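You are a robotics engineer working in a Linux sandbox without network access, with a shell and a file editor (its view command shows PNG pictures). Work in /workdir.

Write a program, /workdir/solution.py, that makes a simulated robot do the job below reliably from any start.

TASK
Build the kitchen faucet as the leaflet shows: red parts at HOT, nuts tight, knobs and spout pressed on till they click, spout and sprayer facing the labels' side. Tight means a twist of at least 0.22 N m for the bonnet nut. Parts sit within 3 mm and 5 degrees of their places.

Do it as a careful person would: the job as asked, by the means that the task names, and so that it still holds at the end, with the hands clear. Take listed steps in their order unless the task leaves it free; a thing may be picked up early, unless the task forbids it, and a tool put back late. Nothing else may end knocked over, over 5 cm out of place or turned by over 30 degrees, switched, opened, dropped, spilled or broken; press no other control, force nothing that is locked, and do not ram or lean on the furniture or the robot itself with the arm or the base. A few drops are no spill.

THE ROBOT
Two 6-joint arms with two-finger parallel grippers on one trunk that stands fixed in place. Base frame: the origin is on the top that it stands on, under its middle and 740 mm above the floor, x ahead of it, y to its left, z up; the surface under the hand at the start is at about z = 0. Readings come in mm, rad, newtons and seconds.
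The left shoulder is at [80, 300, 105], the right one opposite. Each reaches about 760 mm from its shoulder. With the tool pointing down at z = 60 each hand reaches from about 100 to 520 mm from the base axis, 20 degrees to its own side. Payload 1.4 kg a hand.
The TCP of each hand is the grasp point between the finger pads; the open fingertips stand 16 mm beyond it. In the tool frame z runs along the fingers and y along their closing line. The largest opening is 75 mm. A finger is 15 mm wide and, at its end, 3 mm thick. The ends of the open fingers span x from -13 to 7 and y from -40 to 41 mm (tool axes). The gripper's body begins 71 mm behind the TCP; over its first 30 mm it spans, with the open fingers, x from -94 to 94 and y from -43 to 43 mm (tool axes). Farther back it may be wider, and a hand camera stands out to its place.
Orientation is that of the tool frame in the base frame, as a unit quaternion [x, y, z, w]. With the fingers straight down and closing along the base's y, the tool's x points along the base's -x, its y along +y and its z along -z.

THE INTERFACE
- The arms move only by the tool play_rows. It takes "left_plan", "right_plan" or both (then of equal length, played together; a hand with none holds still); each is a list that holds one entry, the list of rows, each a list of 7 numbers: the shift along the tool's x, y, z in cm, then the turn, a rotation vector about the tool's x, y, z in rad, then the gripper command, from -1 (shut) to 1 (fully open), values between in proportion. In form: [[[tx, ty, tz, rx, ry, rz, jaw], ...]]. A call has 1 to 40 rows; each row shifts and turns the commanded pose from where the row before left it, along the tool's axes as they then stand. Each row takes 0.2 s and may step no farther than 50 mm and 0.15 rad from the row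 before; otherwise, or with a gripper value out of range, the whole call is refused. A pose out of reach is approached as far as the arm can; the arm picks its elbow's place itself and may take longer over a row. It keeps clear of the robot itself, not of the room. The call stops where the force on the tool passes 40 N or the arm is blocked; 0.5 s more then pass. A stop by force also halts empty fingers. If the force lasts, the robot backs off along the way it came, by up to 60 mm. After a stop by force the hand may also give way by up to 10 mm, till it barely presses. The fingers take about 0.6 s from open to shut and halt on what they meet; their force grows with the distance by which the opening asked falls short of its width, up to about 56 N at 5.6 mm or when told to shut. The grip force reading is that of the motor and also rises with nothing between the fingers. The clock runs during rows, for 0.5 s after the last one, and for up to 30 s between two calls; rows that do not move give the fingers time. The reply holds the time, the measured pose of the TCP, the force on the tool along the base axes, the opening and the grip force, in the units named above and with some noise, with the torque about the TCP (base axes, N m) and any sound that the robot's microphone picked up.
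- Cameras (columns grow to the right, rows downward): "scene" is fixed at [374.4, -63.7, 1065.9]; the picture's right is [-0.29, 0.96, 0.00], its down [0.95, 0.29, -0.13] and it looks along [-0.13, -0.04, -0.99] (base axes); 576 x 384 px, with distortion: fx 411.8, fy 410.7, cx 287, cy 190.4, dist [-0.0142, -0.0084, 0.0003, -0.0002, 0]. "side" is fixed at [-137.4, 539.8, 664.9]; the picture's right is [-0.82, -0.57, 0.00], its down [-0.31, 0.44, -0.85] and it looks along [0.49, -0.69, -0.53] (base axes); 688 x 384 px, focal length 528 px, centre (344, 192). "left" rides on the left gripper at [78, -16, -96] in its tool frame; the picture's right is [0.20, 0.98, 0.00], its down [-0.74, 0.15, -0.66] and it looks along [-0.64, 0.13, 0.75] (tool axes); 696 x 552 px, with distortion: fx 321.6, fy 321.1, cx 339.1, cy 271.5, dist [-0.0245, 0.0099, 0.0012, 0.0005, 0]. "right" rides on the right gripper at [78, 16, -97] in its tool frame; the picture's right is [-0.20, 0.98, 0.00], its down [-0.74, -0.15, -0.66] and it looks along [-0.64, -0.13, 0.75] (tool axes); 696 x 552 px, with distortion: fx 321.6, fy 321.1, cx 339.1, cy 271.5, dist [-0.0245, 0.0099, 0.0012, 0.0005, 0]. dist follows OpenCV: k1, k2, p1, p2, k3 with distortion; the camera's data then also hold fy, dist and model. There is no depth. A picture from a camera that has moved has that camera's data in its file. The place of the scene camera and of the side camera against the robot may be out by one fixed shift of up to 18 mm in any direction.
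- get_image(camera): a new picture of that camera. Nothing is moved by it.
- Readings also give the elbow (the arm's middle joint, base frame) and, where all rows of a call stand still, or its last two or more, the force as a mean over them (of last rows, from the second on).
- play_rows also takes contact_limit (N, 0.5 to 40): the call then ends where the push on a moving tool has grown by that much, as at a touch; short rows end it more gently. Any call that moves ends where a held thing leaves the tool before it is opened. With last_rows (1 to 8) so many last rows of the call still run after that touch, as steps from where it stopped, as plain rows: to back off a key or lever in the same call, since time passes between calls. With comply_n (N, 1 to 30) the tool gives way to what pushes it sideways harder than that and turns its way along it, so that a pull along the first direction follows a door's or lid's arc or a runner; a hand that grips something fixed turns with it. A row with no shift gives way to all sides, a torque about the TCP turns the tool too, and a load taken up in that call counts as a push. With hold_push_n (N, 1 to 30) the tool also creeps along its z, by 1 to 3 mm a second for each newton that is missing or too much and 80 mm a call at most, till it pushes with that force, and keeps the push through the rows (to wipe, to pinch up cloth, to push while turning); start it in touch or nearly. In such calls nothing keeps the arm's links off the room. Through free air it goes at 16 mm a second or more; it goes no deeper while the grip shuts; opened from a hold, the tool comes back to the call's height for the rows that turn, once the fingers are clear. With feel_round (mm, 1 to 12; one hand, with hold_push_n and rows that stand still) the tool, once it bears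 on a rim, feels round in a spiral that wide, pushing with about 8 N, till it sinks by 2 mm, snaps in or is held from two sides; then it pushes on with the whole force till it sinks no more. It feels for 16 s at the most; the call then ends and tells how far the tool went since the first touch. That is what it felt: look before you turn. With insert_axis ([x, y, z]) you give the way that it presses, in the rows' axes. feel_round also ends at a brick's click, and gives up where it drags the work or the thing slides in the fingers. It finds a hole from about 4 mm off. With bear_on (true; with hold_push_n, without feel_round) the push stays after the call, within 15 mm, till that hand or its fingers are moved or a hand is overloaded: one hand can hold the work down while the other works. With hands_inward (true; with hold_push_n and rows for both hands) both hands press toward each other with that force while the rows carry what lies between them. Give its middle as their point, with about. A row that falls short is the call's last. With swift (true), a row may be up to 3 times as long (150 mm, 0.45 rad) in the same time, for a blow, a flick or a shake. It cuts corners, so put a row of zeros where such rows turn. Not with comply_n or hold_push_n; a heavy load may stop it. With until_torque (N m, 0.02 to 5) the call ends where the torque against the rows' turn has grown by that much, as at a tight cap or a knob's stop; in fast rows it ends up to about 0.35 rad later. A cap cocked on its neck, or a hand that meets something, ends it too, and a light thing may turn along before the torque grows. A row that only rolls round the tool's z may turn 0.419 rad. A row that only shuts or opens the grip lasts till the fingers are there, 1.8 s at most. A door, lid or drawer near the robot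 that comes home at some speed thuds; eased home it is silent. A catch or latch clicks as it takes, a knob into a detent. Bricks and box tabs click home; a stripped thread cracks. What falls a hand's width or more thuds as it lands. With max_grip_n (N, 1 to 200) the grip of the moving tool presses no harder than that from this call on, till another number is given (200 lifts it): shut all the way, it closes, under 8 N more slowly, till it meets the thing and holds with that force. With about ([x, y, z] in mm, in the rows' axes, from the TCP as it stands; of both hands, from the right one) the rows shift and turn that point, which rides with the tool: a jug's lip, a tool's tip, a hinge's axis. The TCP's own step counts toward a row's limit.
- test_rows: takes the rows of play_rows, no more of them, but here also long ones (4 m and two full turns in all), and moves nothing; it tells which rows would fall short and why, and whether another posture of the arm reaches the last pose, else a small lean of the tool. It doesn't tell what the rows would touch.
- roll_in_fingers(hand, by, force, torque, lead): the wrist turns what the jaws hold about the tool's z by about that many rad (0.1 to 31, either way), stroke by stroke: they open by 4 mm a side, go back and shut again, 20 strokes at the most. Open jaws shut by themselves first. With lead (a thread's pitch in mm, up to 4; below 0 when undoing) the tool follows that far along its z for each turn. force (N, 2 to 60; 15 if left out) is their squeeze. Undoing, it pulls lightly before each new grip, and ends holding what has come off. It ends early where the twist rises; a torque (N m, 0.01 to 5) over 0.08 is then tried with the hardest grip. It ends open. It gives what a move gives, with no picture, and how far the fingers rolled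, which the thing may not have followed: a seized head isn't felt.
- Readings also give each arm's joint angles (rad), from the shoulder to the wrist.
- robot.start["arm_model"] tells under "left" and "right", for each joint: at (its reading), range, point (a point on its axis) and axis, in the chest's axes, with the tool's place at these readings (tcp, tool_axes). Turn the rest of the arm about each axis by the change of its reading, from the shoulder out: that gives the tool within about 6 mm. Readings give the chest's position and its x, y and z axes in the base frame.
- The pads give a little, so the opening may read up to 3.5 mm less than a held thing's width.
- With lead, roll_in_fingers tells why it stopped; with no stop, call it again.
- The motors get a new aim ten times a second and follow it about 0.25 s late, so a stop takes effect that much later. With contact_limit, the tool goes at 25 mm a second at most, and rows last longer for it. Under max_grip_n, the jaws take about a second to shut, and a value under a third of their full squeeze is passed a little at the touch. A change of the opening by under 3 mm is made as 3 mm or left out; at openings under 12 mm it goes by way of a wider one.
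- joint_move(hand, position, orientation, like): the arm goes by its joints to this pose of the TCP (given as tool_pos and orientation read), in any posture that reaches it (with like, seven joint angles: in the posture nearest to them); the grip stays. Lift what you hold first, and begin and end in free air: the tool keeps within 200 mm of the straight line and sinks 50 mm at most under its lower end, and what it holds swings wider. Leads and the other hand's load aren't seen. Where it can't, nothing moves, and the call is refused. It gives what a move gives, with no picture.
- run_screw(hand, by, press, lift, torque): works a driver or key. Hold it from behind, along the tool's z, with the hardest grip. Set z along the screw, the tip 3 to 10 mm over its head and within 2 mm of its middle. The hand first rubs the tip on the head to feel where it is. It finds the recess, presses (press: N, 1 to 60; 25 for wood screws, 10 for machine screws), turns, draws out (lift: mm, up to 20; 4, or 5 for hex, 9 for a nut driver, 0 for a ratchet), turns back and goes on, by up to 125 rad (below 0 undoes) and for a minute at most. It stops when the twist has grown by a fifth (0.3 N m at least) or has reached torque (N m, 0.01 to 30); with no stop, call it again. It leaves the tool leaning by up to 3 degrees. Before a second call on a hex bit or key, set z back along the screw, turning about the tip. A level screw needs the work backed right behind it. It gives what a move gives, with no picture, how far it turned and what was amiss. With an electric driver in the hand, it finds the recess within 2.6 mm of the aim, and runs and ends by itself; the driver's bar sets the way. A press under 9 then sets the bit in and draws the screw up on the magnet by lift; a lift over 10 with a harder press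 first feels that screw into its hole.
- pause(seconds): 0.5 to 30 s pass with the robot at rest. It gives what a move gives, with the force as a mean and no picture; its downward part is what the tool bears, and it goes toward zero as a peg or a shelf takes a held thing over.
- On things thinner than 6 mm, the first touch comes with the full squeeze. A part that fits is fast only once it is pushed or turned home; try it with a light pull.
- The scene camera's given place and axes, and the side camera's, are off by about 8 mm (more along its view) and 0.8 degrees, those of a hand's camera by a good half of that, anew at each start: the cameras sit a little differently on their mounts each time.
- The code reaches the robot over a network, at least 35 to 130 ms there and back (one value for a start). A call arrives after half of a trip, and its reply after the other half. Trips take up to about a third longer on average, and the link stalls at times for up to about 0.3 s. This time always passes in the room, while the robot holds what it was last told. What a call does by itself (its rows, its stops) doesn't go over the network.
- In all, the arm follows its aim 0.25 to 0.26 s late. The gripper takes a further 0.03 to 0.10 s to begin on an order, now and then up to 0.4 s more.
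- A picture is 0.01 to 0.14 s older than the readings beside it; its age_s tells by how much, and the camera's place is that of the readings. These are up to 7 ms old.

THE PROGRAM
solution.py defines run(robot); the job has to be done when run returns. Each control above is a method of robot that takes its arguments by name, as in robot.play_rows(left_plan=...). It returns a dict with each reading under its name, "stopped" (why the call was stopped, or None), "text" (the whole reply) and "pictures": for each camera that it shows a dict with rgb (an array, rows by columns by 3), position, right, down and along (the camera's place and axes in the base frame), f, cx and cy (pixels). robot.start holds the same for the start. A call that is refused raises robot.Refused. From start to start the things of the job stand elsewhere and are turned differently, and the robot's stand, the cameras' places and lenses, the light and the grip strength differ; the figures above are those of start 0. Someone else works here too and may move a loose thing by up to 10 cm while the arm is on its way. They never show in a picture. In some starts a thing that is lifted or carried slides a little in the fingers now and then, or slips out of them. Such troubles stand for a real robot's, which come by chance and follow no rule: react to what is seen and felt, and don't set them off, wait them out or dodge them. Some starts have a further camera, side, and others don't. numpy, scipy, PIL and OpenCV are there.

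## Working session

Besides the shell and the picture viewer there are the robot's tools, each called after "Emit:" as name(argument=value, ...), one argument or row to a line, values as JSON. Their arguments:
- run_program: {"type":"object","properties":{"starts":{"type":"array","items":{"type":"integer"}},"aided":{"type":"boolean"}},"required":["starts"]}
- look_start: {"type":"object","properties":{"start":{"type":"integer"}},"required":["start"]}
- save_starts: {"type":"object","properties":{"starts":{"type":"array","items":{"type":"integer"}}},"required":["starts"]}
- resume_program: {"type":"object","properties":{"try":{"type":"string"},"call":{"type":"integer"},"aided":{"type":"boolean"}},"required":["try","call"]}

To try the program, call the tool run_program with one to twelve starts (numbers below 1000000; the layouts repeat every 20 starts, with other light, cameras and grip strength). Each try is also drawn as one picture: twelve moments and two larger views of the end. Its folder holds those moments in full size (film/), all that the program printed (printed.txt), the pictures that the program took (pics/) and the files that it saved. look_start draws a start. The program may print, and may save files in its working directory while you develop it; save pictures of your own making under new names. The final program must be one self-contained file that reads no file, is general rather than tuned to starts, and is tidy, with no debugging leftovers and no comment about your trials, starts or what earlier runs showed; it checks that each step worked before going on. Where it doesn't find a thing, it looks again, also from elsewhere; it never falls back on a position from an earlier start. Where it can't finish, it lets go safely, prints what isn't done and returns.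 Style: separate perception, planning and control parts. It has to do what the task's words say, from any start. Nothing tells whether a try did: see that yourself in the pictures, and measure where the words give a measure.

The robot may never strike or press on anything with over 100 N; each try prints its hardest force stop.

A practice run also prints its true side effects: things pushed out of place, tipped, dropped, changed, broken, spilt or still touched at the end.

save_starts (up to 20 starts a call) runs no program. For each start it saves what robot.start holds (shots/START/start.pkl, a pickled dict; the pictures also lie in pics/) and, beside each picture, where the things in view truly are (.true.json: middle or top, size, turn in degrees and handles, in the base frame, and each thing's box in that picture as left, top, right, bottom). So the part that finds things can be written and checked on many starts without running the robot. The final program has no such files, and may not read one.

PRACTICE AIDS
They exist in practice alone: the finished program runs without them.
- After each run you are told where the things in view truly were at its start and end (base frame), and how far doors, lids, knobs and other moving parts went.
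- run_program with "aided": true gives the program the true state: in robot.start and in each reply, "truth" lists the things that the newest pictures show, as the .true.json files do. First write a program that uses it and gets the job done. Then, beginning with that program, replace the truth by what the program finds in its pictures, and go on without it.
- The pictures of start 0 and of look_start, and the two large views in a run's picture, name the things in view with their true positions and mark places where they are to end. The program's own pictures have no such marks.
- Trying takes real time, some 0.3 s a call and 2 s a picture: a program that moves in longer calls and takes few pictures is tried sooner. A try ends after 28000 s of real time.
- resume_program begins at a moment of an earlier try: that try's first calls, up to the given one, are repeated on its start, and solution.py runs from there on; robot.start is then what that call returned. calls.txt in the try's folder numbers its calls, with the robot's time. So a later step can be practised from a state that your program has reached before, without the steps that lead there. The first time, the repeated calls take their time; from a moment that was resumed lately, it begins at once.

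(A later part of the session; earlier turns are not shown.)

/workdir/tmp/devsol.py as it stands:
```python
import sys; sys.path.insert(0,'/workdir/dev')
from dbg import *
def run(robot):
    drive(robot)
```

View /workdir/tmp/a.png

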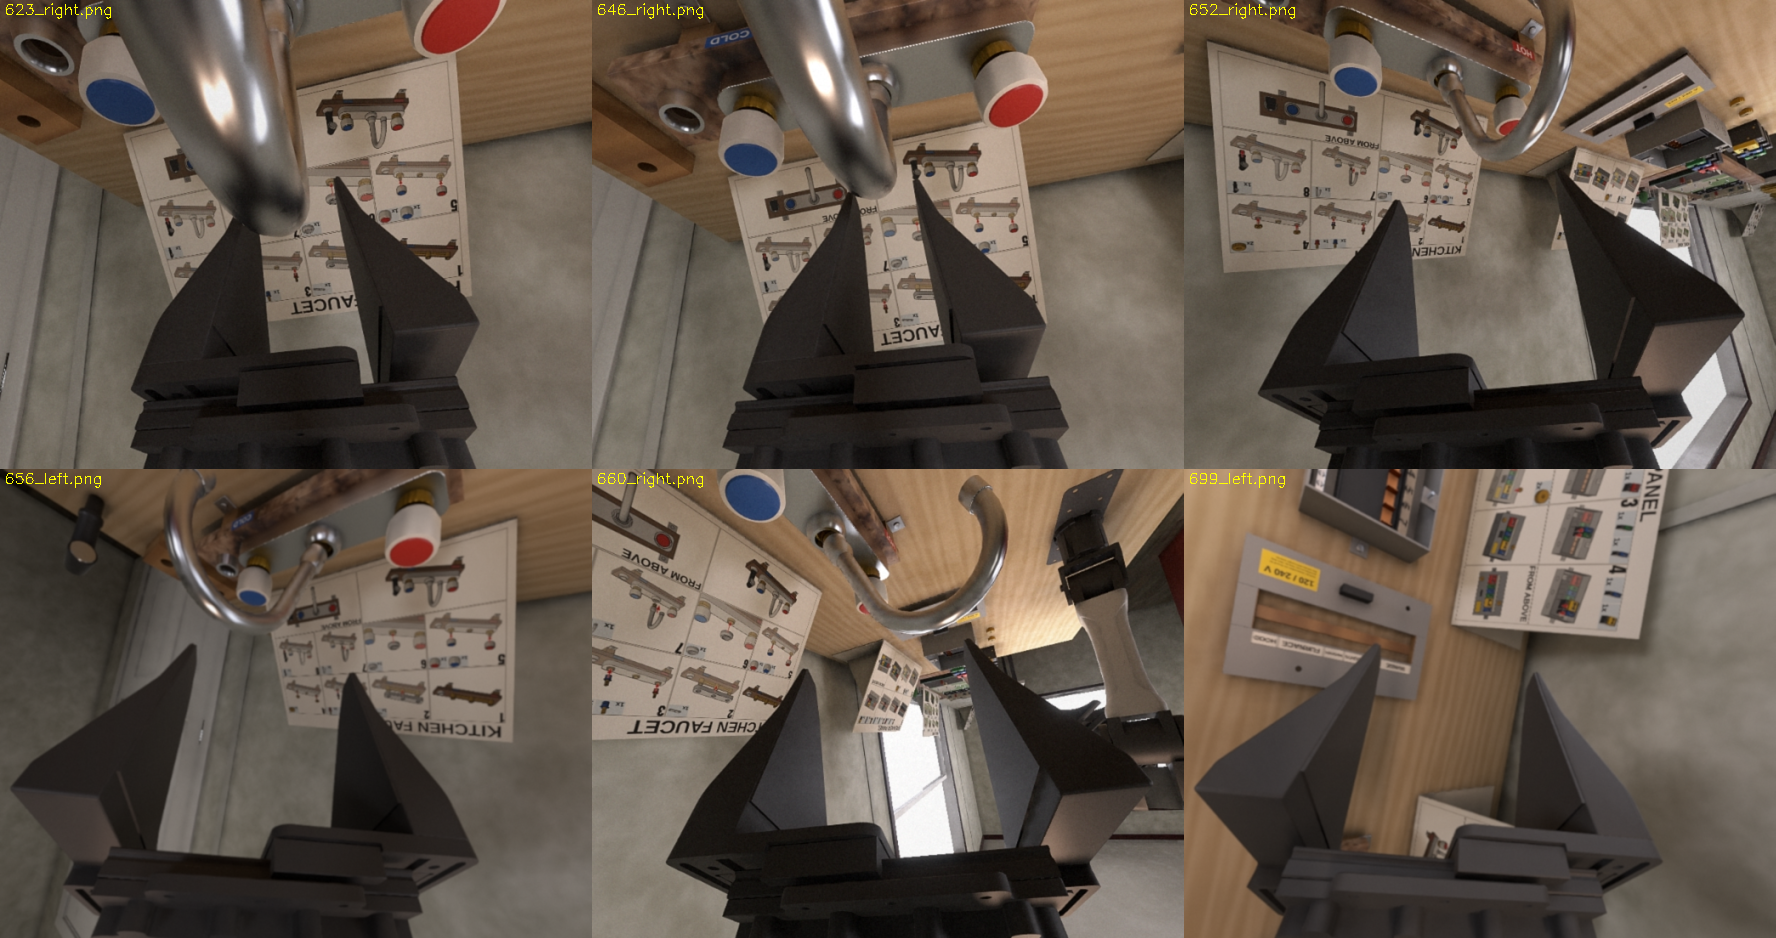

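```bash
cd /workdir && cp tmp/devsol.py solution.py && cat dev/dbg.py && cat lg
```

```text
"""dev instrumentation of lib"""
from hx import *
import traceback,sys
LOG=open('log.txt','w');CUR={}
def log(*a): print(f"[{CUR['R'].n} {CUR['R'].last['clock']:.0f}s]",*a,file=LOG,flush=True)
def f1(v): return '['+' '.join('%.1f'%x for x in v)+']'
def pitch_of(T): return round(np.arccos(-T[2,2])/DEG)
class Rec2(Rec):
    def __getattr__(s,name):
        if name.startswith('__') or name=='r': raise AttributeError(name)
        def f(**k):
            r=getattr(s.r,name)(**k);s.n+=1
            if r.get('truth'): s.truth=r['truth']
            if name!='get_image':
                s.last=r;e=extra(r)
                if e: log('  >>',' | '.join(e)[:260])
            return r
        return f
def wrap_(cls,name,after=None,before=None):
    o=getattr(cls,name)
    def f(s,*a,**k):
        b=before(s,*a,**k) if before else None
        r=o(s,*a,**k)
        if after: after(s,r,b,*a,**k)
        return r
    setattr(cls,name,f)
FITS=[]
def m_before(W,v,t,*a,**k): return inverse(W.frame(v.posture.hand))@W.frame(t)
def m_after(W,r,b,v,t,*a,**k):
    F=inverse(W.frame(v.posture.hand))@W.frame(t);d=difference(F,b);FITS.append((t,f'{t.name} {r.support:.2f}/{r.share:.1f} {np.linalg.norm(d[:3]):.1f}mm {np.linalg.norm(d[3:])/DEG:.1f}d'))
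wrap_(World,'measure',m_after,m_before)
_watch=Handler.watch
def watch(s,arm,*a):
    FITS.clear();look=arm.look;got=[]
    arm.look=lambda:(got.append(look()),got[0])[1]
    try: return _watch(s,arm,*a)
    finally:
        del arm.look
        log('   see',arm.hand[0],'; '.join(x for _,x in FITS))
        if got: overlay(s.world,got[0],[t for t in dict.fromkeys(t for t,_ in FITS) if t in s.world.things],'o%04d.jpg'%CUR['R'].n)
Handler.watch=watch
def stock(s,r,b,views):
    log('stock',' | '.join(f'{t.name} {f1(s.world.frame(t)[:2,3])} {heading(s.world.frame(t))/DEG:.0f}' for t in s.world.things if t.parent is None))
    miss=[t.name for t in [s.kit.body,s.kit.holder]+s.kit.parts if t not in s.world.things]
    if miss: log('MISSING',miss)
wrap_(Finder,'take_stock',stock)
MER=[]
wrap_(Finder,'find',lambda s,r,b,t,*a:log('  find',t.name,round(r,2),*([f1(s.world.middle(t)),'tilt %.0f'%(tilt(s.world.frame(t))/DEG)] if r else []),'%.0fs'%(time.time()-b)) if r<.5 or t in s.doubted else None,lambda *a:time.time())
wrap_(Planner,'carrying',lambda s,r,b,part,g:log('  plan',part.name,'->',getattr(g.parent,'name','table'),r.hand,'%.1f'%r.cost,'%.0fs'%(time.time()-b)) if r.cost>5 or not upright(s.world.frame(part)) else None,lambda *a:time.time())
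wrap_(Handler,'set_down',lambda s,r,b,arm,part,g:log('  down',part.name,f1(r[:3,3]),'tilt %.0f'%(tilt(r)/DEG),'is %.0f'%(tilt(s.world.frame(part))/DEG),'pitch',pitch_of(arm.pose())))
def reached(s,r,b,part,plan,place=None):
    arm,c=r;T=(place() if place else s.world.frame(part))@c.grip.tool@shift(y=c.grip.aside);log(' reached',part.name,arm.hand,'cost %.1f'%c.cost,'pitch',pitch_of(T),'head %.0f'%(wrap(heading(T)+np.pi)/DEG),'lean %.0f'%(np.arctan2(-c.grip.tool[2,0],-c.grip.tool[2,2])/DEG),f1(c.grip.tool[:3,3]),'goal',c.goal,'miss',f1(difference(arm.pose(),T)[:3]))
wrap_(Handler,'reach',reached)
wrap_(Handler,'close_on',lambda s,r,b,arm,part,*a:log('  gap',arm.gap(),arm.reply[arm.hand+'_finger_force']))
def felt(a,r,b,T,*x,**k):
    d=difference(a.pose(),T);log('  felt',f1(d[:3]),f1(d[3:]/DEG),'F',a.reply[a.hand+'_force'])
wrap_(Arm,'feel_to',felt)
def settled(a,r,b,T,*x):
    if CUR['R'].n>b: d=difference(a.pose(),T);log('  settled x%d'%(CUR['R'].n-b),f1(d[:3]),f1(d[3:]/DEG))
wrap_(Arm,'settle',settled,lambda *a:CUR['R'].n)
wrap_(Arm,'bear_down',lambda a,r,b,p:log('  bear %.0f'%p,'moved',f1(difference(a.pose(),b)[:3]),f1(difference(a.pose(),b)[3:]/DEG),'F',a.reply[a.hand+'_force'],'T',a.reply[a.hand+'_wrist_torque']),lambda a,p:a.pose())
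_lg=Handler.let_go
def let_go(s,arm,part,*a):
    _lg(s,arm,part,*a)
    if part.parent: log(' left',part.name,f1(np.array(s.offset(part))/[1,1,DEG,DEG]))
Handler.let_go=let_go
def _print(*a):
    if sys.exc_info()[0] not in (None,Mishap): log('!! BUG',traceback.format_exc()[-900:])
    log('!!',*a);SAID.append(' '.join(map(str,a))[:110])
SAID=[];wrap_(Handler,'draw_out',lambda s,r,b,arm,part:log('  drawn',r,'holder',f1(difference(s.world.frame(s.kit.holder),b)/[1,1,1,DEG,DEG,DEG]),arm.reply[arm.hand+'_force']),lambda s,*a:s.world.frame(s.kit.holder))
lib.print=_print
def routed(s,r,b,goal,gap):
    who=[];q=s.world.joints(s.hand);names=['stand']+[t.name for t in s.world.things if t.parent not in HANDS]+['table','other arm','own arm','maybe','clutter']
    for node,room in r:
        if room<5:
            k,p,l=s.rooms(np.linspace(q,node,14),gap,s.world.held_by(s.hand));m=np.vstack([k,p*0+40,l+15])[:,1:-1];i=np.unravel_index(m.argmin(),m.shape);who.append('%s@%d'%(names[i[0]],i[1]))
        q=node
    log('  route' if not who else '  tight',s.hand[0],[round(float(x[1])) for x in r],*who)
wrap_(Space,'route',routed)
wrap_(Space,'way_out',lambda s,r,b,*a:log('  way_out',f1(r)) if r.any() else None)
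wrap_(Placing,'entered',lambda s,r,b:log('  entered' if r else '  RIM',s.part.name,f1(b),'->',f1(s.offset())),lambda s:s.offset())
def truth_of(name):
    return [t for t in (CUR['R'].truth or []) if t['name']==name]
def traced(a,r,b,T,push=0,**k):
    if 'until_torque' in k: log('  stroke',len(T),'rows ->',r,'turned %.1f'%(difference(a.pose(),b)[5]/DEG),'F',a.reply[a.hand+'_force'],'T',a.reply[a.hand+'_wrist_torque'],'gap',a.gap())
wrap_(Arm,'trace',traced,lambda a,*x,**k:a.pose())
LAG=open('lag.pkl','wb')
def played(a,r,b,poses,**k):
    h=a.hand;pickle.dump(dict(n=CUR['R'].n,hand=h,q0=b[0],c0=b[1],q=a.world.joints(h).copy(),c=joints_for(h,a.command),way=joints_for(h,np.array(poses)),trim=a.trim.copy(),borne=a.borne,k=k,ok=r,F=a.reply[h+'_force'],T=a.reply[h+'_wrist_torque'],by=sys._getframe(2).f_code.co_name,held=getattr(a.world.held_by(h),'name',None)),LAG);LAG.flush()
import sys
wrap_(Arm,'play',played,lambda a,*x,**k:(a.world.joints(a.hand).copy(),joints_for(a.hand,a.command)))
def checkpoint(B,i):
    R=CUR['R'];B.planner.shunned=[]
    for a in B.arms.values(): a.robot=None
    pickle.dump((R.n,i,B),open(f'ck{i:02d}.pkl','wb'))
    for a in B.arms.values(): a.robot=R
for _n in ('tighten','face','press','confirm'): wrap_(Builder,_n,None,lambda s,p,_n=_n:log(' STAGE',_n,p.name))
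wrap_(Builder,'accept',lambda s,r,b,p:log('  accept',r,p.name,f1(b)),lambda s,p:np.array(s.offset(p))/[1,1,DEG,DEG])
DROPS=set()
_sd=Handler.set_down
def leaky(B,arm,part,goals):
    """practice: let the part go early on its way, once"""
    if part in DROPS:
        DROPS.discard(part);R=CUR['R']
        class Leak:
            Refused=R.Refused
            def joint_move(s,**a): return R.joint_move(**a)
            def play_rows(s,**a):
                rows=a[arm.hand+'_plan'][0];n=int(CUR['rng'].integers(0,max(1,min(10,len(rows)-3))));arm.robot=R
                arm.opening=min(part.width+9,75);log('DROP',part.name,'row',n,'of',len(rows));del rows[n+3:]
                for r in rows[n:]: r[6]=2*arm.opening/75-1
                arm.call(R.play_rows,**a);arm.adrift=True;arm.anchor();arm.set_opening(0);raise Mishap('practice drop')
        arm.robot=Leak()
    return _sd(B,arm,part,goals)
Handler.set_down=leaky
def drive(robot,ck=None,stop=99,drops=(),only=None,seed=0,later=None):
    i0=0
    if ck:
        from fallen import rebuild
        n,i0,B=pickle.load(open(ck,'rb'));R=CUR['R']=Rec2(robot,n);B=rebuild(B)
        for a in B.arms.values(): a.robot=R
        if later:
            R.n=later;B.world.read(robot.start);B.stale=True;B.finder.doubted.add(B.kit.parts[i0])
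            for a in B.arms.values():
                a.command,a.adrift,a.reply,a.opening,a.trim=a.reading(),True,robot.start,max(a.gap(),10),np.zeros(6)
    else: R=CUR['R']=Rec2(robot);B=Builder(R)
    CUR['rng']=np.random.default_rng(seed+int(os.getcwd().split('start')[-1].split('_')[0]));steps=B.kit.parts+B.kit.swivelling;failed=[]
    DROPS.update(steps[i] for i in drops)
    try:
        for i,part in list(enumerate(steps))[i0:stop]:
            if only and i not in only or any(abs(part.seat[1,3]-steps[j].seat[1,3])<1 and (j>0 and j!=7) for j in failed): continue
            checkpoint(B,i);log('STEP',i,part.name)
            if not B.attempt(part):
                failed.append(i)
                if not drops: break
                B.clear_away()
        B.clear_away();print(f'FAILED at {failed}' if failed else 'DONE','surveys',B.surveys,'|',' | '.join(x for x in SAID if 'practice' not in x and 'not where it was' not in x)[:420])
    except Exception as e:
        log(traceback.format_exc()[-1500:]);print('CRASH',repr(e),' | '.join(SAID)[:500])
    return B
#!/usr/bin/env python3
import sys,re,glob
d=glob.glob('/workdir/runs/'+sys.argv[1])[0];a,b=int(sys.argv[2]),int(sys.argv[3]);fl=' '.join(sys.argv[4:])
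for l in open(d+'/log.txt'):
    m=re.match(r'\[(\d+) (\d+)s\]\s*(.*)',l)
    if not m or not a<=int(m[1])<=b: continue
    t=m[3]
    if 'e' in fl and not re.match(r'!!|STEP|MISS|find|RIM|tight|way_out|>>.*(limit|left the|heard|short|block)',t): continue
    if re.match('route|settled|bear 0|yaw|stock',t) and not any(k in fl and t.startswith(w) for k,w in dict(r='route',t='settled',b='bear',y='yaw',k='stock').items()): continue
    if t.startswith('see'):
        if 's' not in fl: continue
        t=re.sub(r'(\w+ )?(\w{3})\w* ([\d.]+)/[\d.]+ ([\d.]+)mm ([\d.]+)d',lambda m:f'{m[2]} {m[3][1:]} {m[4]}/{m[5]}',t)
    t=t.replace('the force on the tool changed by as much as was asked; the commanded pose now lies on the row\'s line, as far along as the tool got','touch').replace('; the commanded pose is now the measured one','').replace('stopped in ','').replace(' hand)',')')
    print(m[1],t[:(400 if 'w' in fl else 170)])
```

Emit:
run_program(
  starts=[908,909,910,911,913,914],
)

```text
start 908: the program ran to its end; ended at 2365 s after 1180 calls; force stops 0; side effects: none; picture: runs/054_start908/film.png
truly, at the start (base frame, mm): deck plate middle [245.0, -21.0, 13.0], turned -124.0 degrees; red cartridge middle [419.0, 163.0, 27.0], turned 114.0 degrees; blue cartridge middle [445.0, -38.0, 27.0], turned 103.0 degrees; spout ring middle [213.0, -196.0, 8.0], turned -169.0 degrees; side sprayer middle [222.0, -293.0, 60.0], turned -175.0 degrees; bonnet nut middle [203.0, 143.0, 6.0], turned 111.0 degrees; red knob middle [232.0, 211.0, 19.0], turned 168.0 degrees; bonnet nut middle [304.0, 299.0, 6.0], turned 98.0 degrees; blue knob middle [600.0, 267.0, 19.0], turned 137.0 degrees; spout middle [440.0, -218.0, 101.0], turned -173.0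 degrees; parts holder middle [393.0, -285.0, 15.0], turned -83.0 degrees; panel cover middle [345.0, 445.0, 30.0], turned -180.0 degrees; cover rest middle [345.0, 445.0, 9.0], turned -90.0 degrees; faucet leaflet middle [613.0, -15.0, 133.0], turned -89.0 degrees
truly, at the end (base frame, mm): deck plate middle [374.0, 6.0, 58.0], turned -90.0 degrees; red cartridge middle [375.0, 106.0, 80.0], turned 87.0 degrees; blue cartridge middle [375.0, -97.0, 80.0], turned 87.0 degrees; spout ring middle [375.0, 5.0, 78.0], turned -151.0 degrees; side sprayer middle [369.0, -167.0, 89.0], turned -90.0 degrees; bonnet nut middle [375.0, -97.0, 77.0], turned 138.0 degrees; red knob middle [375.0, 106.0, 107.0], turned 33.0 degrees; bonnet nut middle [375.0, 107.0, 77.0], turned 66.0 degrees; blue knob middle [375.0, -97.0, 107.0], turned 103.0 degrees; spout middle [316.0, 5.0, 149.0], turned -90.0 degrees; panel cover middle [345.0, 445.0, 30.0], turned -180.0 degrees; cover rest middle [345.0, 445.0, 9.0], turned -90.0 degrees
DONE surveys 5 | bonnet nut: stopped in row 8 (right hand): the held thing left the tool; the commanded pose is now the measure | blue knob: the blue knob is stuck, or slid in the fingers | spout: the spout does not go into its place | spout: the spout does not go into its place | spout: the spout can't be set down as it is held | spout: the spout does not go into its place

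start 909: the program ran to its end; ended at 1598 s after 781 calls; force stops 0; side effects: none; picture: runs/054_start909/film.png
truly, at the start (base frame, mm): deck plate middle [252.0, -92.0, 13.0], turned -86.0 degrees; red cartridge middle [142.0, 152.0, 27.0], turned 33.0 degrees; blue cartridge middle [140.0, -129.0, 27.0], turned 132.0 degrees; spout ring middle [148.0, -210.0, 8.0], turned -169.0 degrees; side sprayer middle [247.0, -361.0, 60.0], turned 171.0 degrees; bonnet nut middle [259.0, 83.0, 6.0], turned -98.0 degrees; red knob middle [372.0, 122.0, 19.0], turned 8.0 degrees; bonnet nut middle [486.0, 163.0, 6.0], turned 136.0 degrees; blue knob middle [516.0, 240.0, 19.0], turned 180.0 degrees; spout middle [346.0, -284.0, 100.0], turned 157.0 degrees; panel cover middle [345.0, 345.0, 30.0], turned -180.0 degrees; cover rest middle [345.0, 345.0, 9.0], turned -90.0 degrees; faucet leaflet middle [559.0, -182.0, 133.0], turned -95.0 degrees; parts holder middle [272.0, -318.0, 15.0], turned -114.0 degrees; panel leaflet middle [614.0, 620.0, 133.0], turned -90.0 degrees
truly, at the end (base frame, mm): deck plate middle [375.0, -96.0, 58.0], turned -89.0 degrees; red cartridge middle [375.0, 6.0, 80.0], turned -93.0 degrees; blue cartridge middle [375.0, -197.0, 80.0], turned -93.0 degrees; spout ring middle [375.0, -95.0, 78.0], turned -92.0 degrees; side sprayer middle [370.0, -267.0, 89.0], turned -90.0 degrees; bonnet nut middle [375.0, -197.0, 77.0], turned -131.0 degrees; red knob middle [375.0, 6.0, 107.0], turned -12.0 degrees; bonnet nut middle [375.0, 7.0, 77.0], turned 145.0 degrees; blue knob middle [375.0, -197.0, 107.0], turned 104.0 degrees; spout middle [316.0, -95.0, 149.0], turned -90.0 degrees; parts holder middle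 [272.0, -318.0, 15.0], turned -114.0 degrees; panel cover middle [345.0, 345.0, 30.0], turned -180.0 degrees
DONE surveys 4 | bonnet nut: stopped in row 6 (left hand): the held thing left the tool; the commanded pose is now the measured | bonnet nut: stopped in row 4 (left hand): the held thing left the tool; the commanded pose is now the measured

start 910: the program ran to its end; ended at 1239 s after 669 calls; force stops 0; side effects: none; picture: runs/054_start910/film.png
truly, at the start (base frame, mm): deck plate middle [218.0, -97.0, 13.0], turned -101.0 degrees; red cartridge middle [295.0, 71.0, 27.0], turned -148.0 degrees; blue cartridge middle [383.0, -111.0, 27.0], turned 167.0 degrees; spout ring middle [129.0, -224.0, 8.0], turned 180.0 degrees; side sprayer middle [192.0, -409.0, 60.0], turned 81.0 degrees; bonnet nut middle [121.0, 15.0, 6.0], turned 89.0 degrees; red knob middle [390.0, 66.0, 19.0], turned -164.0 degrees; bonnet nut middle [26.0, 105.0, 6.0], turned -134.0 degrees; blue knob middle [277.0, 158.0, 19.0], turned 77.0 degrees; spout middle [365.0, -388.0, 101.0], turned 157.0 degrees; panel cover middle [295.0, 295.0, 30.0], turned -180.0 degrees; cover rest middle [295.0, 295.0, 9.0], turned -90.0 degrees; faucet leaflet middle [558.0, -119.0, 133.0], turned -87.0 degrees; parts holder middle [290.0, -422.0, 15.0], turned -113.0 degrees; panel leaflet middle [564.0, 570.0, 133.0], turned -90.0 degrees
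truly, at the end (base frame, mm): deck plate middle [325.0, -146.0, 58.0], turned -90.0 degrees; red cartridge middle [325.0, -43.0, 80.0], turned 88.0 degrees; blue cartridge middle [325.0, -247.0, 80.0], turned -93.0 degrees; spout ring middle [325.0, -145.0, 78.0], turned -31.0 degrees; side sprayer middle [319.0, -317.0, 89.0], turned -91.0 degrees; bonnet nut middle [325.0, -247.0, 77.0], turned 70.0 degrees; red knob middle [325.0, -43.0, 107.0], turned -180.0 degrees; bonnet nut middle [325.0, -43.0, 77.0], turned 142.0 degrees; blue knob middle [325.0, -247.0, 107.0], turned 1.0 degrees; spout middle [266.0, -144.0, 149.0], turned -91.0 degrees; parts holder middle [289.0, -423.0, 15.0], turned -115.0 degrees; panel cover middle [295.0, 295.0, 30.0], turned -180.0 degrees
DONE surveys 3 | spout ring: a move was refused: it found no way there; nothing moved | spout ring: a move was refused: it found no way there; nothing moved

start 911: the program ran to its end; ended at 1161 s after 613 calls; force stops 0; side effects: none; picture: runs/054_start911/film.png
truly, at the start (base frame, mm): deck plate middle [254.0, -13.0, 13.0], turned -66.0 degrees; red cartridge middle [361.0, 159.0, 27.0], turned -18.0 degrees; blue cartridge middle [493.0, 222.0, 27.0], turned -111.0 degrees; spout ring middle [260.0, -185.0, 8.0], turned -101.0 degrees; side sprayer middle [378.0, -395.0, 60.0], turned 140.0 degrees; bonnet nut middle [101.0, 79.0, 6.0], turned -12.0 degrees; red knob middle [441.0, -24.0, 19.0], turned 25.0 degrees; bonnet nut middle [224.0, 228.0, 6.0], turned -171.0 degrees; blue knob middle [451.0, 141.0, 19.0], turned 6.0 degrees; spout middle [347.0, -256.0, 101.0], turned 166.0 degrees; panel cover middle [345.0, 395.0, 30.0], turned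 -180.0 degrees; cover rest middle [345.0, 395.0, 9.0], turned -90.0 degrees; parts holder middle [279.0, -302.0, 15.0], turned -104.0 degrees; faucet leaflet middle [604.0, -114.0, 133.0], turned -88.0 degrees; panel leaflet middle [614.0, 670.0, 133.0], turned -90.0 degrees
truly, at the end (base frame, mm): deck plate middle [374.0, -44.0, 58.0], turned -90.0 degrees; red cartridge middle [375.0, 56.0, 80.0], turned 87.0 degrees; blue cartridge middle [375.0, -147.0, 80.0], turned -93.0 degrees; spout ring middle [375.0, -45.0, 78.0], turned -71.0 degrees; side sprayer middle [370.0, -217.0, 89.0], turned -91.0 degrees; bonnet nut middle [375.0, -147.0, 77.0], turned -113.0 degrees; red knob middle [375.0, 56.0, 107.0], turned 10.0 degrees; bonnet nut middle [375.0, 57.0, 77.0], turned 111.0 degrees; blue knob middle [375.0, -147.0, 107.0], turned 20.0 degrees; spout middle [316.0, -46.0, 149.0], turned -89.0 degrees; panel cover middle [345.0, 395.0, 30.0], turned -180.0 degrees; cover rest middle [345.0, 395.0, 9.0], turned -90.0 degrees
DONE surveys 1 |

start 913: the program ran to its end; ended at 1235 s after 643 calls; force stops 0; side effects: none; picture: runs/054_start913/film.png
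truly, at the start (base frame, mm): deck plate middle [162.0, -111.0, 13.0], turned 75.0 degrees; red cartridge middle [420.0, -16.0, 27.0], turned 169.0 degrees; blue cartridge middle [78.0, 52.0, 27.0], turned 8.0 degrees; spout ring middle [175.0, -294.0, 8.0], turned 78.0 degrees; side sprayer middle [338.0, -497.0, 60.0], turned 112.0 degrees; bonnet nut middle [197.0, 79.0, 6.0], turned -71.0 degrees; red knob middle [397.0, 55.0, 19.0], turned 148.0 degrees; bonnet nut middle [133.0, 152.0, 6.0], turned -9.0 degrees; blue knob middle [283.0, 151.0, 19.0], turned -145.0 degrees; spout middle [363.0, -332.0, 101.0], turned -160.0 degrees; panel cover middle [295.0, 295.0, 30.0], turned -180.0 degrees; cover rest middle [295.0, 295.0, 9.0], turned -90.0 degrees; parts holder middle [332.0, -408.0, 15.0], turned -70.0 degrees; faucet leaflet middle [568.0, -135.0, 133.0], turned -90.0 degrees; panel leaflet middle [564.0, 570.0, 133.0], turned -90.0 degrees
truly, at the end (base frame, mm): deck plate middle [326.0, -145.0, 58.0], turned 90.0 degrees; red cartridge middle [325.0, -44.0, 80.0], turned 87.0 degrees; blue cartridge middle [325.0, -246.0, 80.0], turned -93.0 degrees; spout ring middle [325.0, -144.0, 78.0], turned -147.0 degrees; side sprayer middle [319.0, -317.0, 89.0], turned -90.0 degrees; bonnet nut middle [325.0, -247.0, 77.0], turned -130.0 degrees; red knob middle [325.0, -44.0, 107.0], turned 148.0 degrees; bonnet nut middle [325.0, -43.0, 77.0], turned 15.0 degrees; blue knob middle [325.0, -246.0, 107.0], turned 95.0 degrees; spout middle [266.0, -146.0, 149.0], turned -89.0 degrees; parts holder middle [332.0, -407.0, 15.0], turned -71.0 degrees; panel cover middle [295.0, 295.0, 30.0], turned -180.0 degrees
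DONE surveys 3 |

start 914: the program ran to its end; ended at 1324 s after 685 calls; force stops 0; side effects: none; picture: runs/054_start914/film.png
truly, at the start (base frame, mm): deck plate middle [202.0, -81.0, 13.0], turned 96.0 degrees; red cartridge middle [208.0, 164.0, 27.0], turned 141.0 degrees; blue cartridge middle [475.0, 159.0, 27.0], turned -141.0 degrees; spout ring middle [278.0, -278.0, 8.0], turned -160.0 degrees; side sprayer middle [299.0, -439.0, 60.0], turned 179.0 degrees; bonnet nut middle [92.0, 44.0, 6.0], turned 43.0 degrees; red knob middle [390.0, 81.0, 19.0], turned 132.0 degrees; bonnet nut middle [266.0, 120.0, 6.0], turned -112.0 degrees; blue knob middle [411.0, 188.0, 19.0], turned 89.0 degrees; spout middle [410.0, -301.0, 101.0], turned -179.0 degrees; panel cover middle [345.0, 345.0, 30.0], turned -180.0 degrees; cover rest middle [345.0, 345.0, 9.0], turned -90.0 degrees; parts holder middle [356.0, -363.0, 15.0], turned -89.0 degrees; faucet leaflet middle [614.0, -125.0, 133.0], turned -90.0 degrees; panel leaflet middle [614.0, 620.0, 133.0], turned -90.0 degrees
truly, at the end (base frame, mm): deck plate middle [374.0, -94.0, 58.0], turned 90.0 degrees; red cartridge middle [375.0, 6.0, 80.0], turned -93.0 degrees; blue cartridge middle [375.0, -197.0, 80.0], turned -93.0 degrees; spout ring middle [375.0, -95.0, 78.0], turned -93.0 degrees; side sprayer middle [369.0, -268.0, 89.0], turned -90.0 degrees; bonnet nut middle [375.0, -197.0, 77.0], turned 141.0 degrees; red knob middle [375.0, 6.0, 107.0], turned 174.0 degrees; bonnet nut middle [375.0, 7.0, 77.0], turned -122.0 degrees; blue knob middle [375.0, -197.0, 107.0], turned -2.0 degrees; spout middle [316.0, -95.0, 149.0], turned -90.0 degrees; panel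 cover middle [345.0, 345.0, 30.0], turned -180.0 degrees; parts holder middle [356.0, -364.0, 15.0], turned -89.0 degrees
DONE surveys 3 | blue cartridge: the fingers met something at the blue cartridge | blue knob: the fingers met something at the blue knob
```

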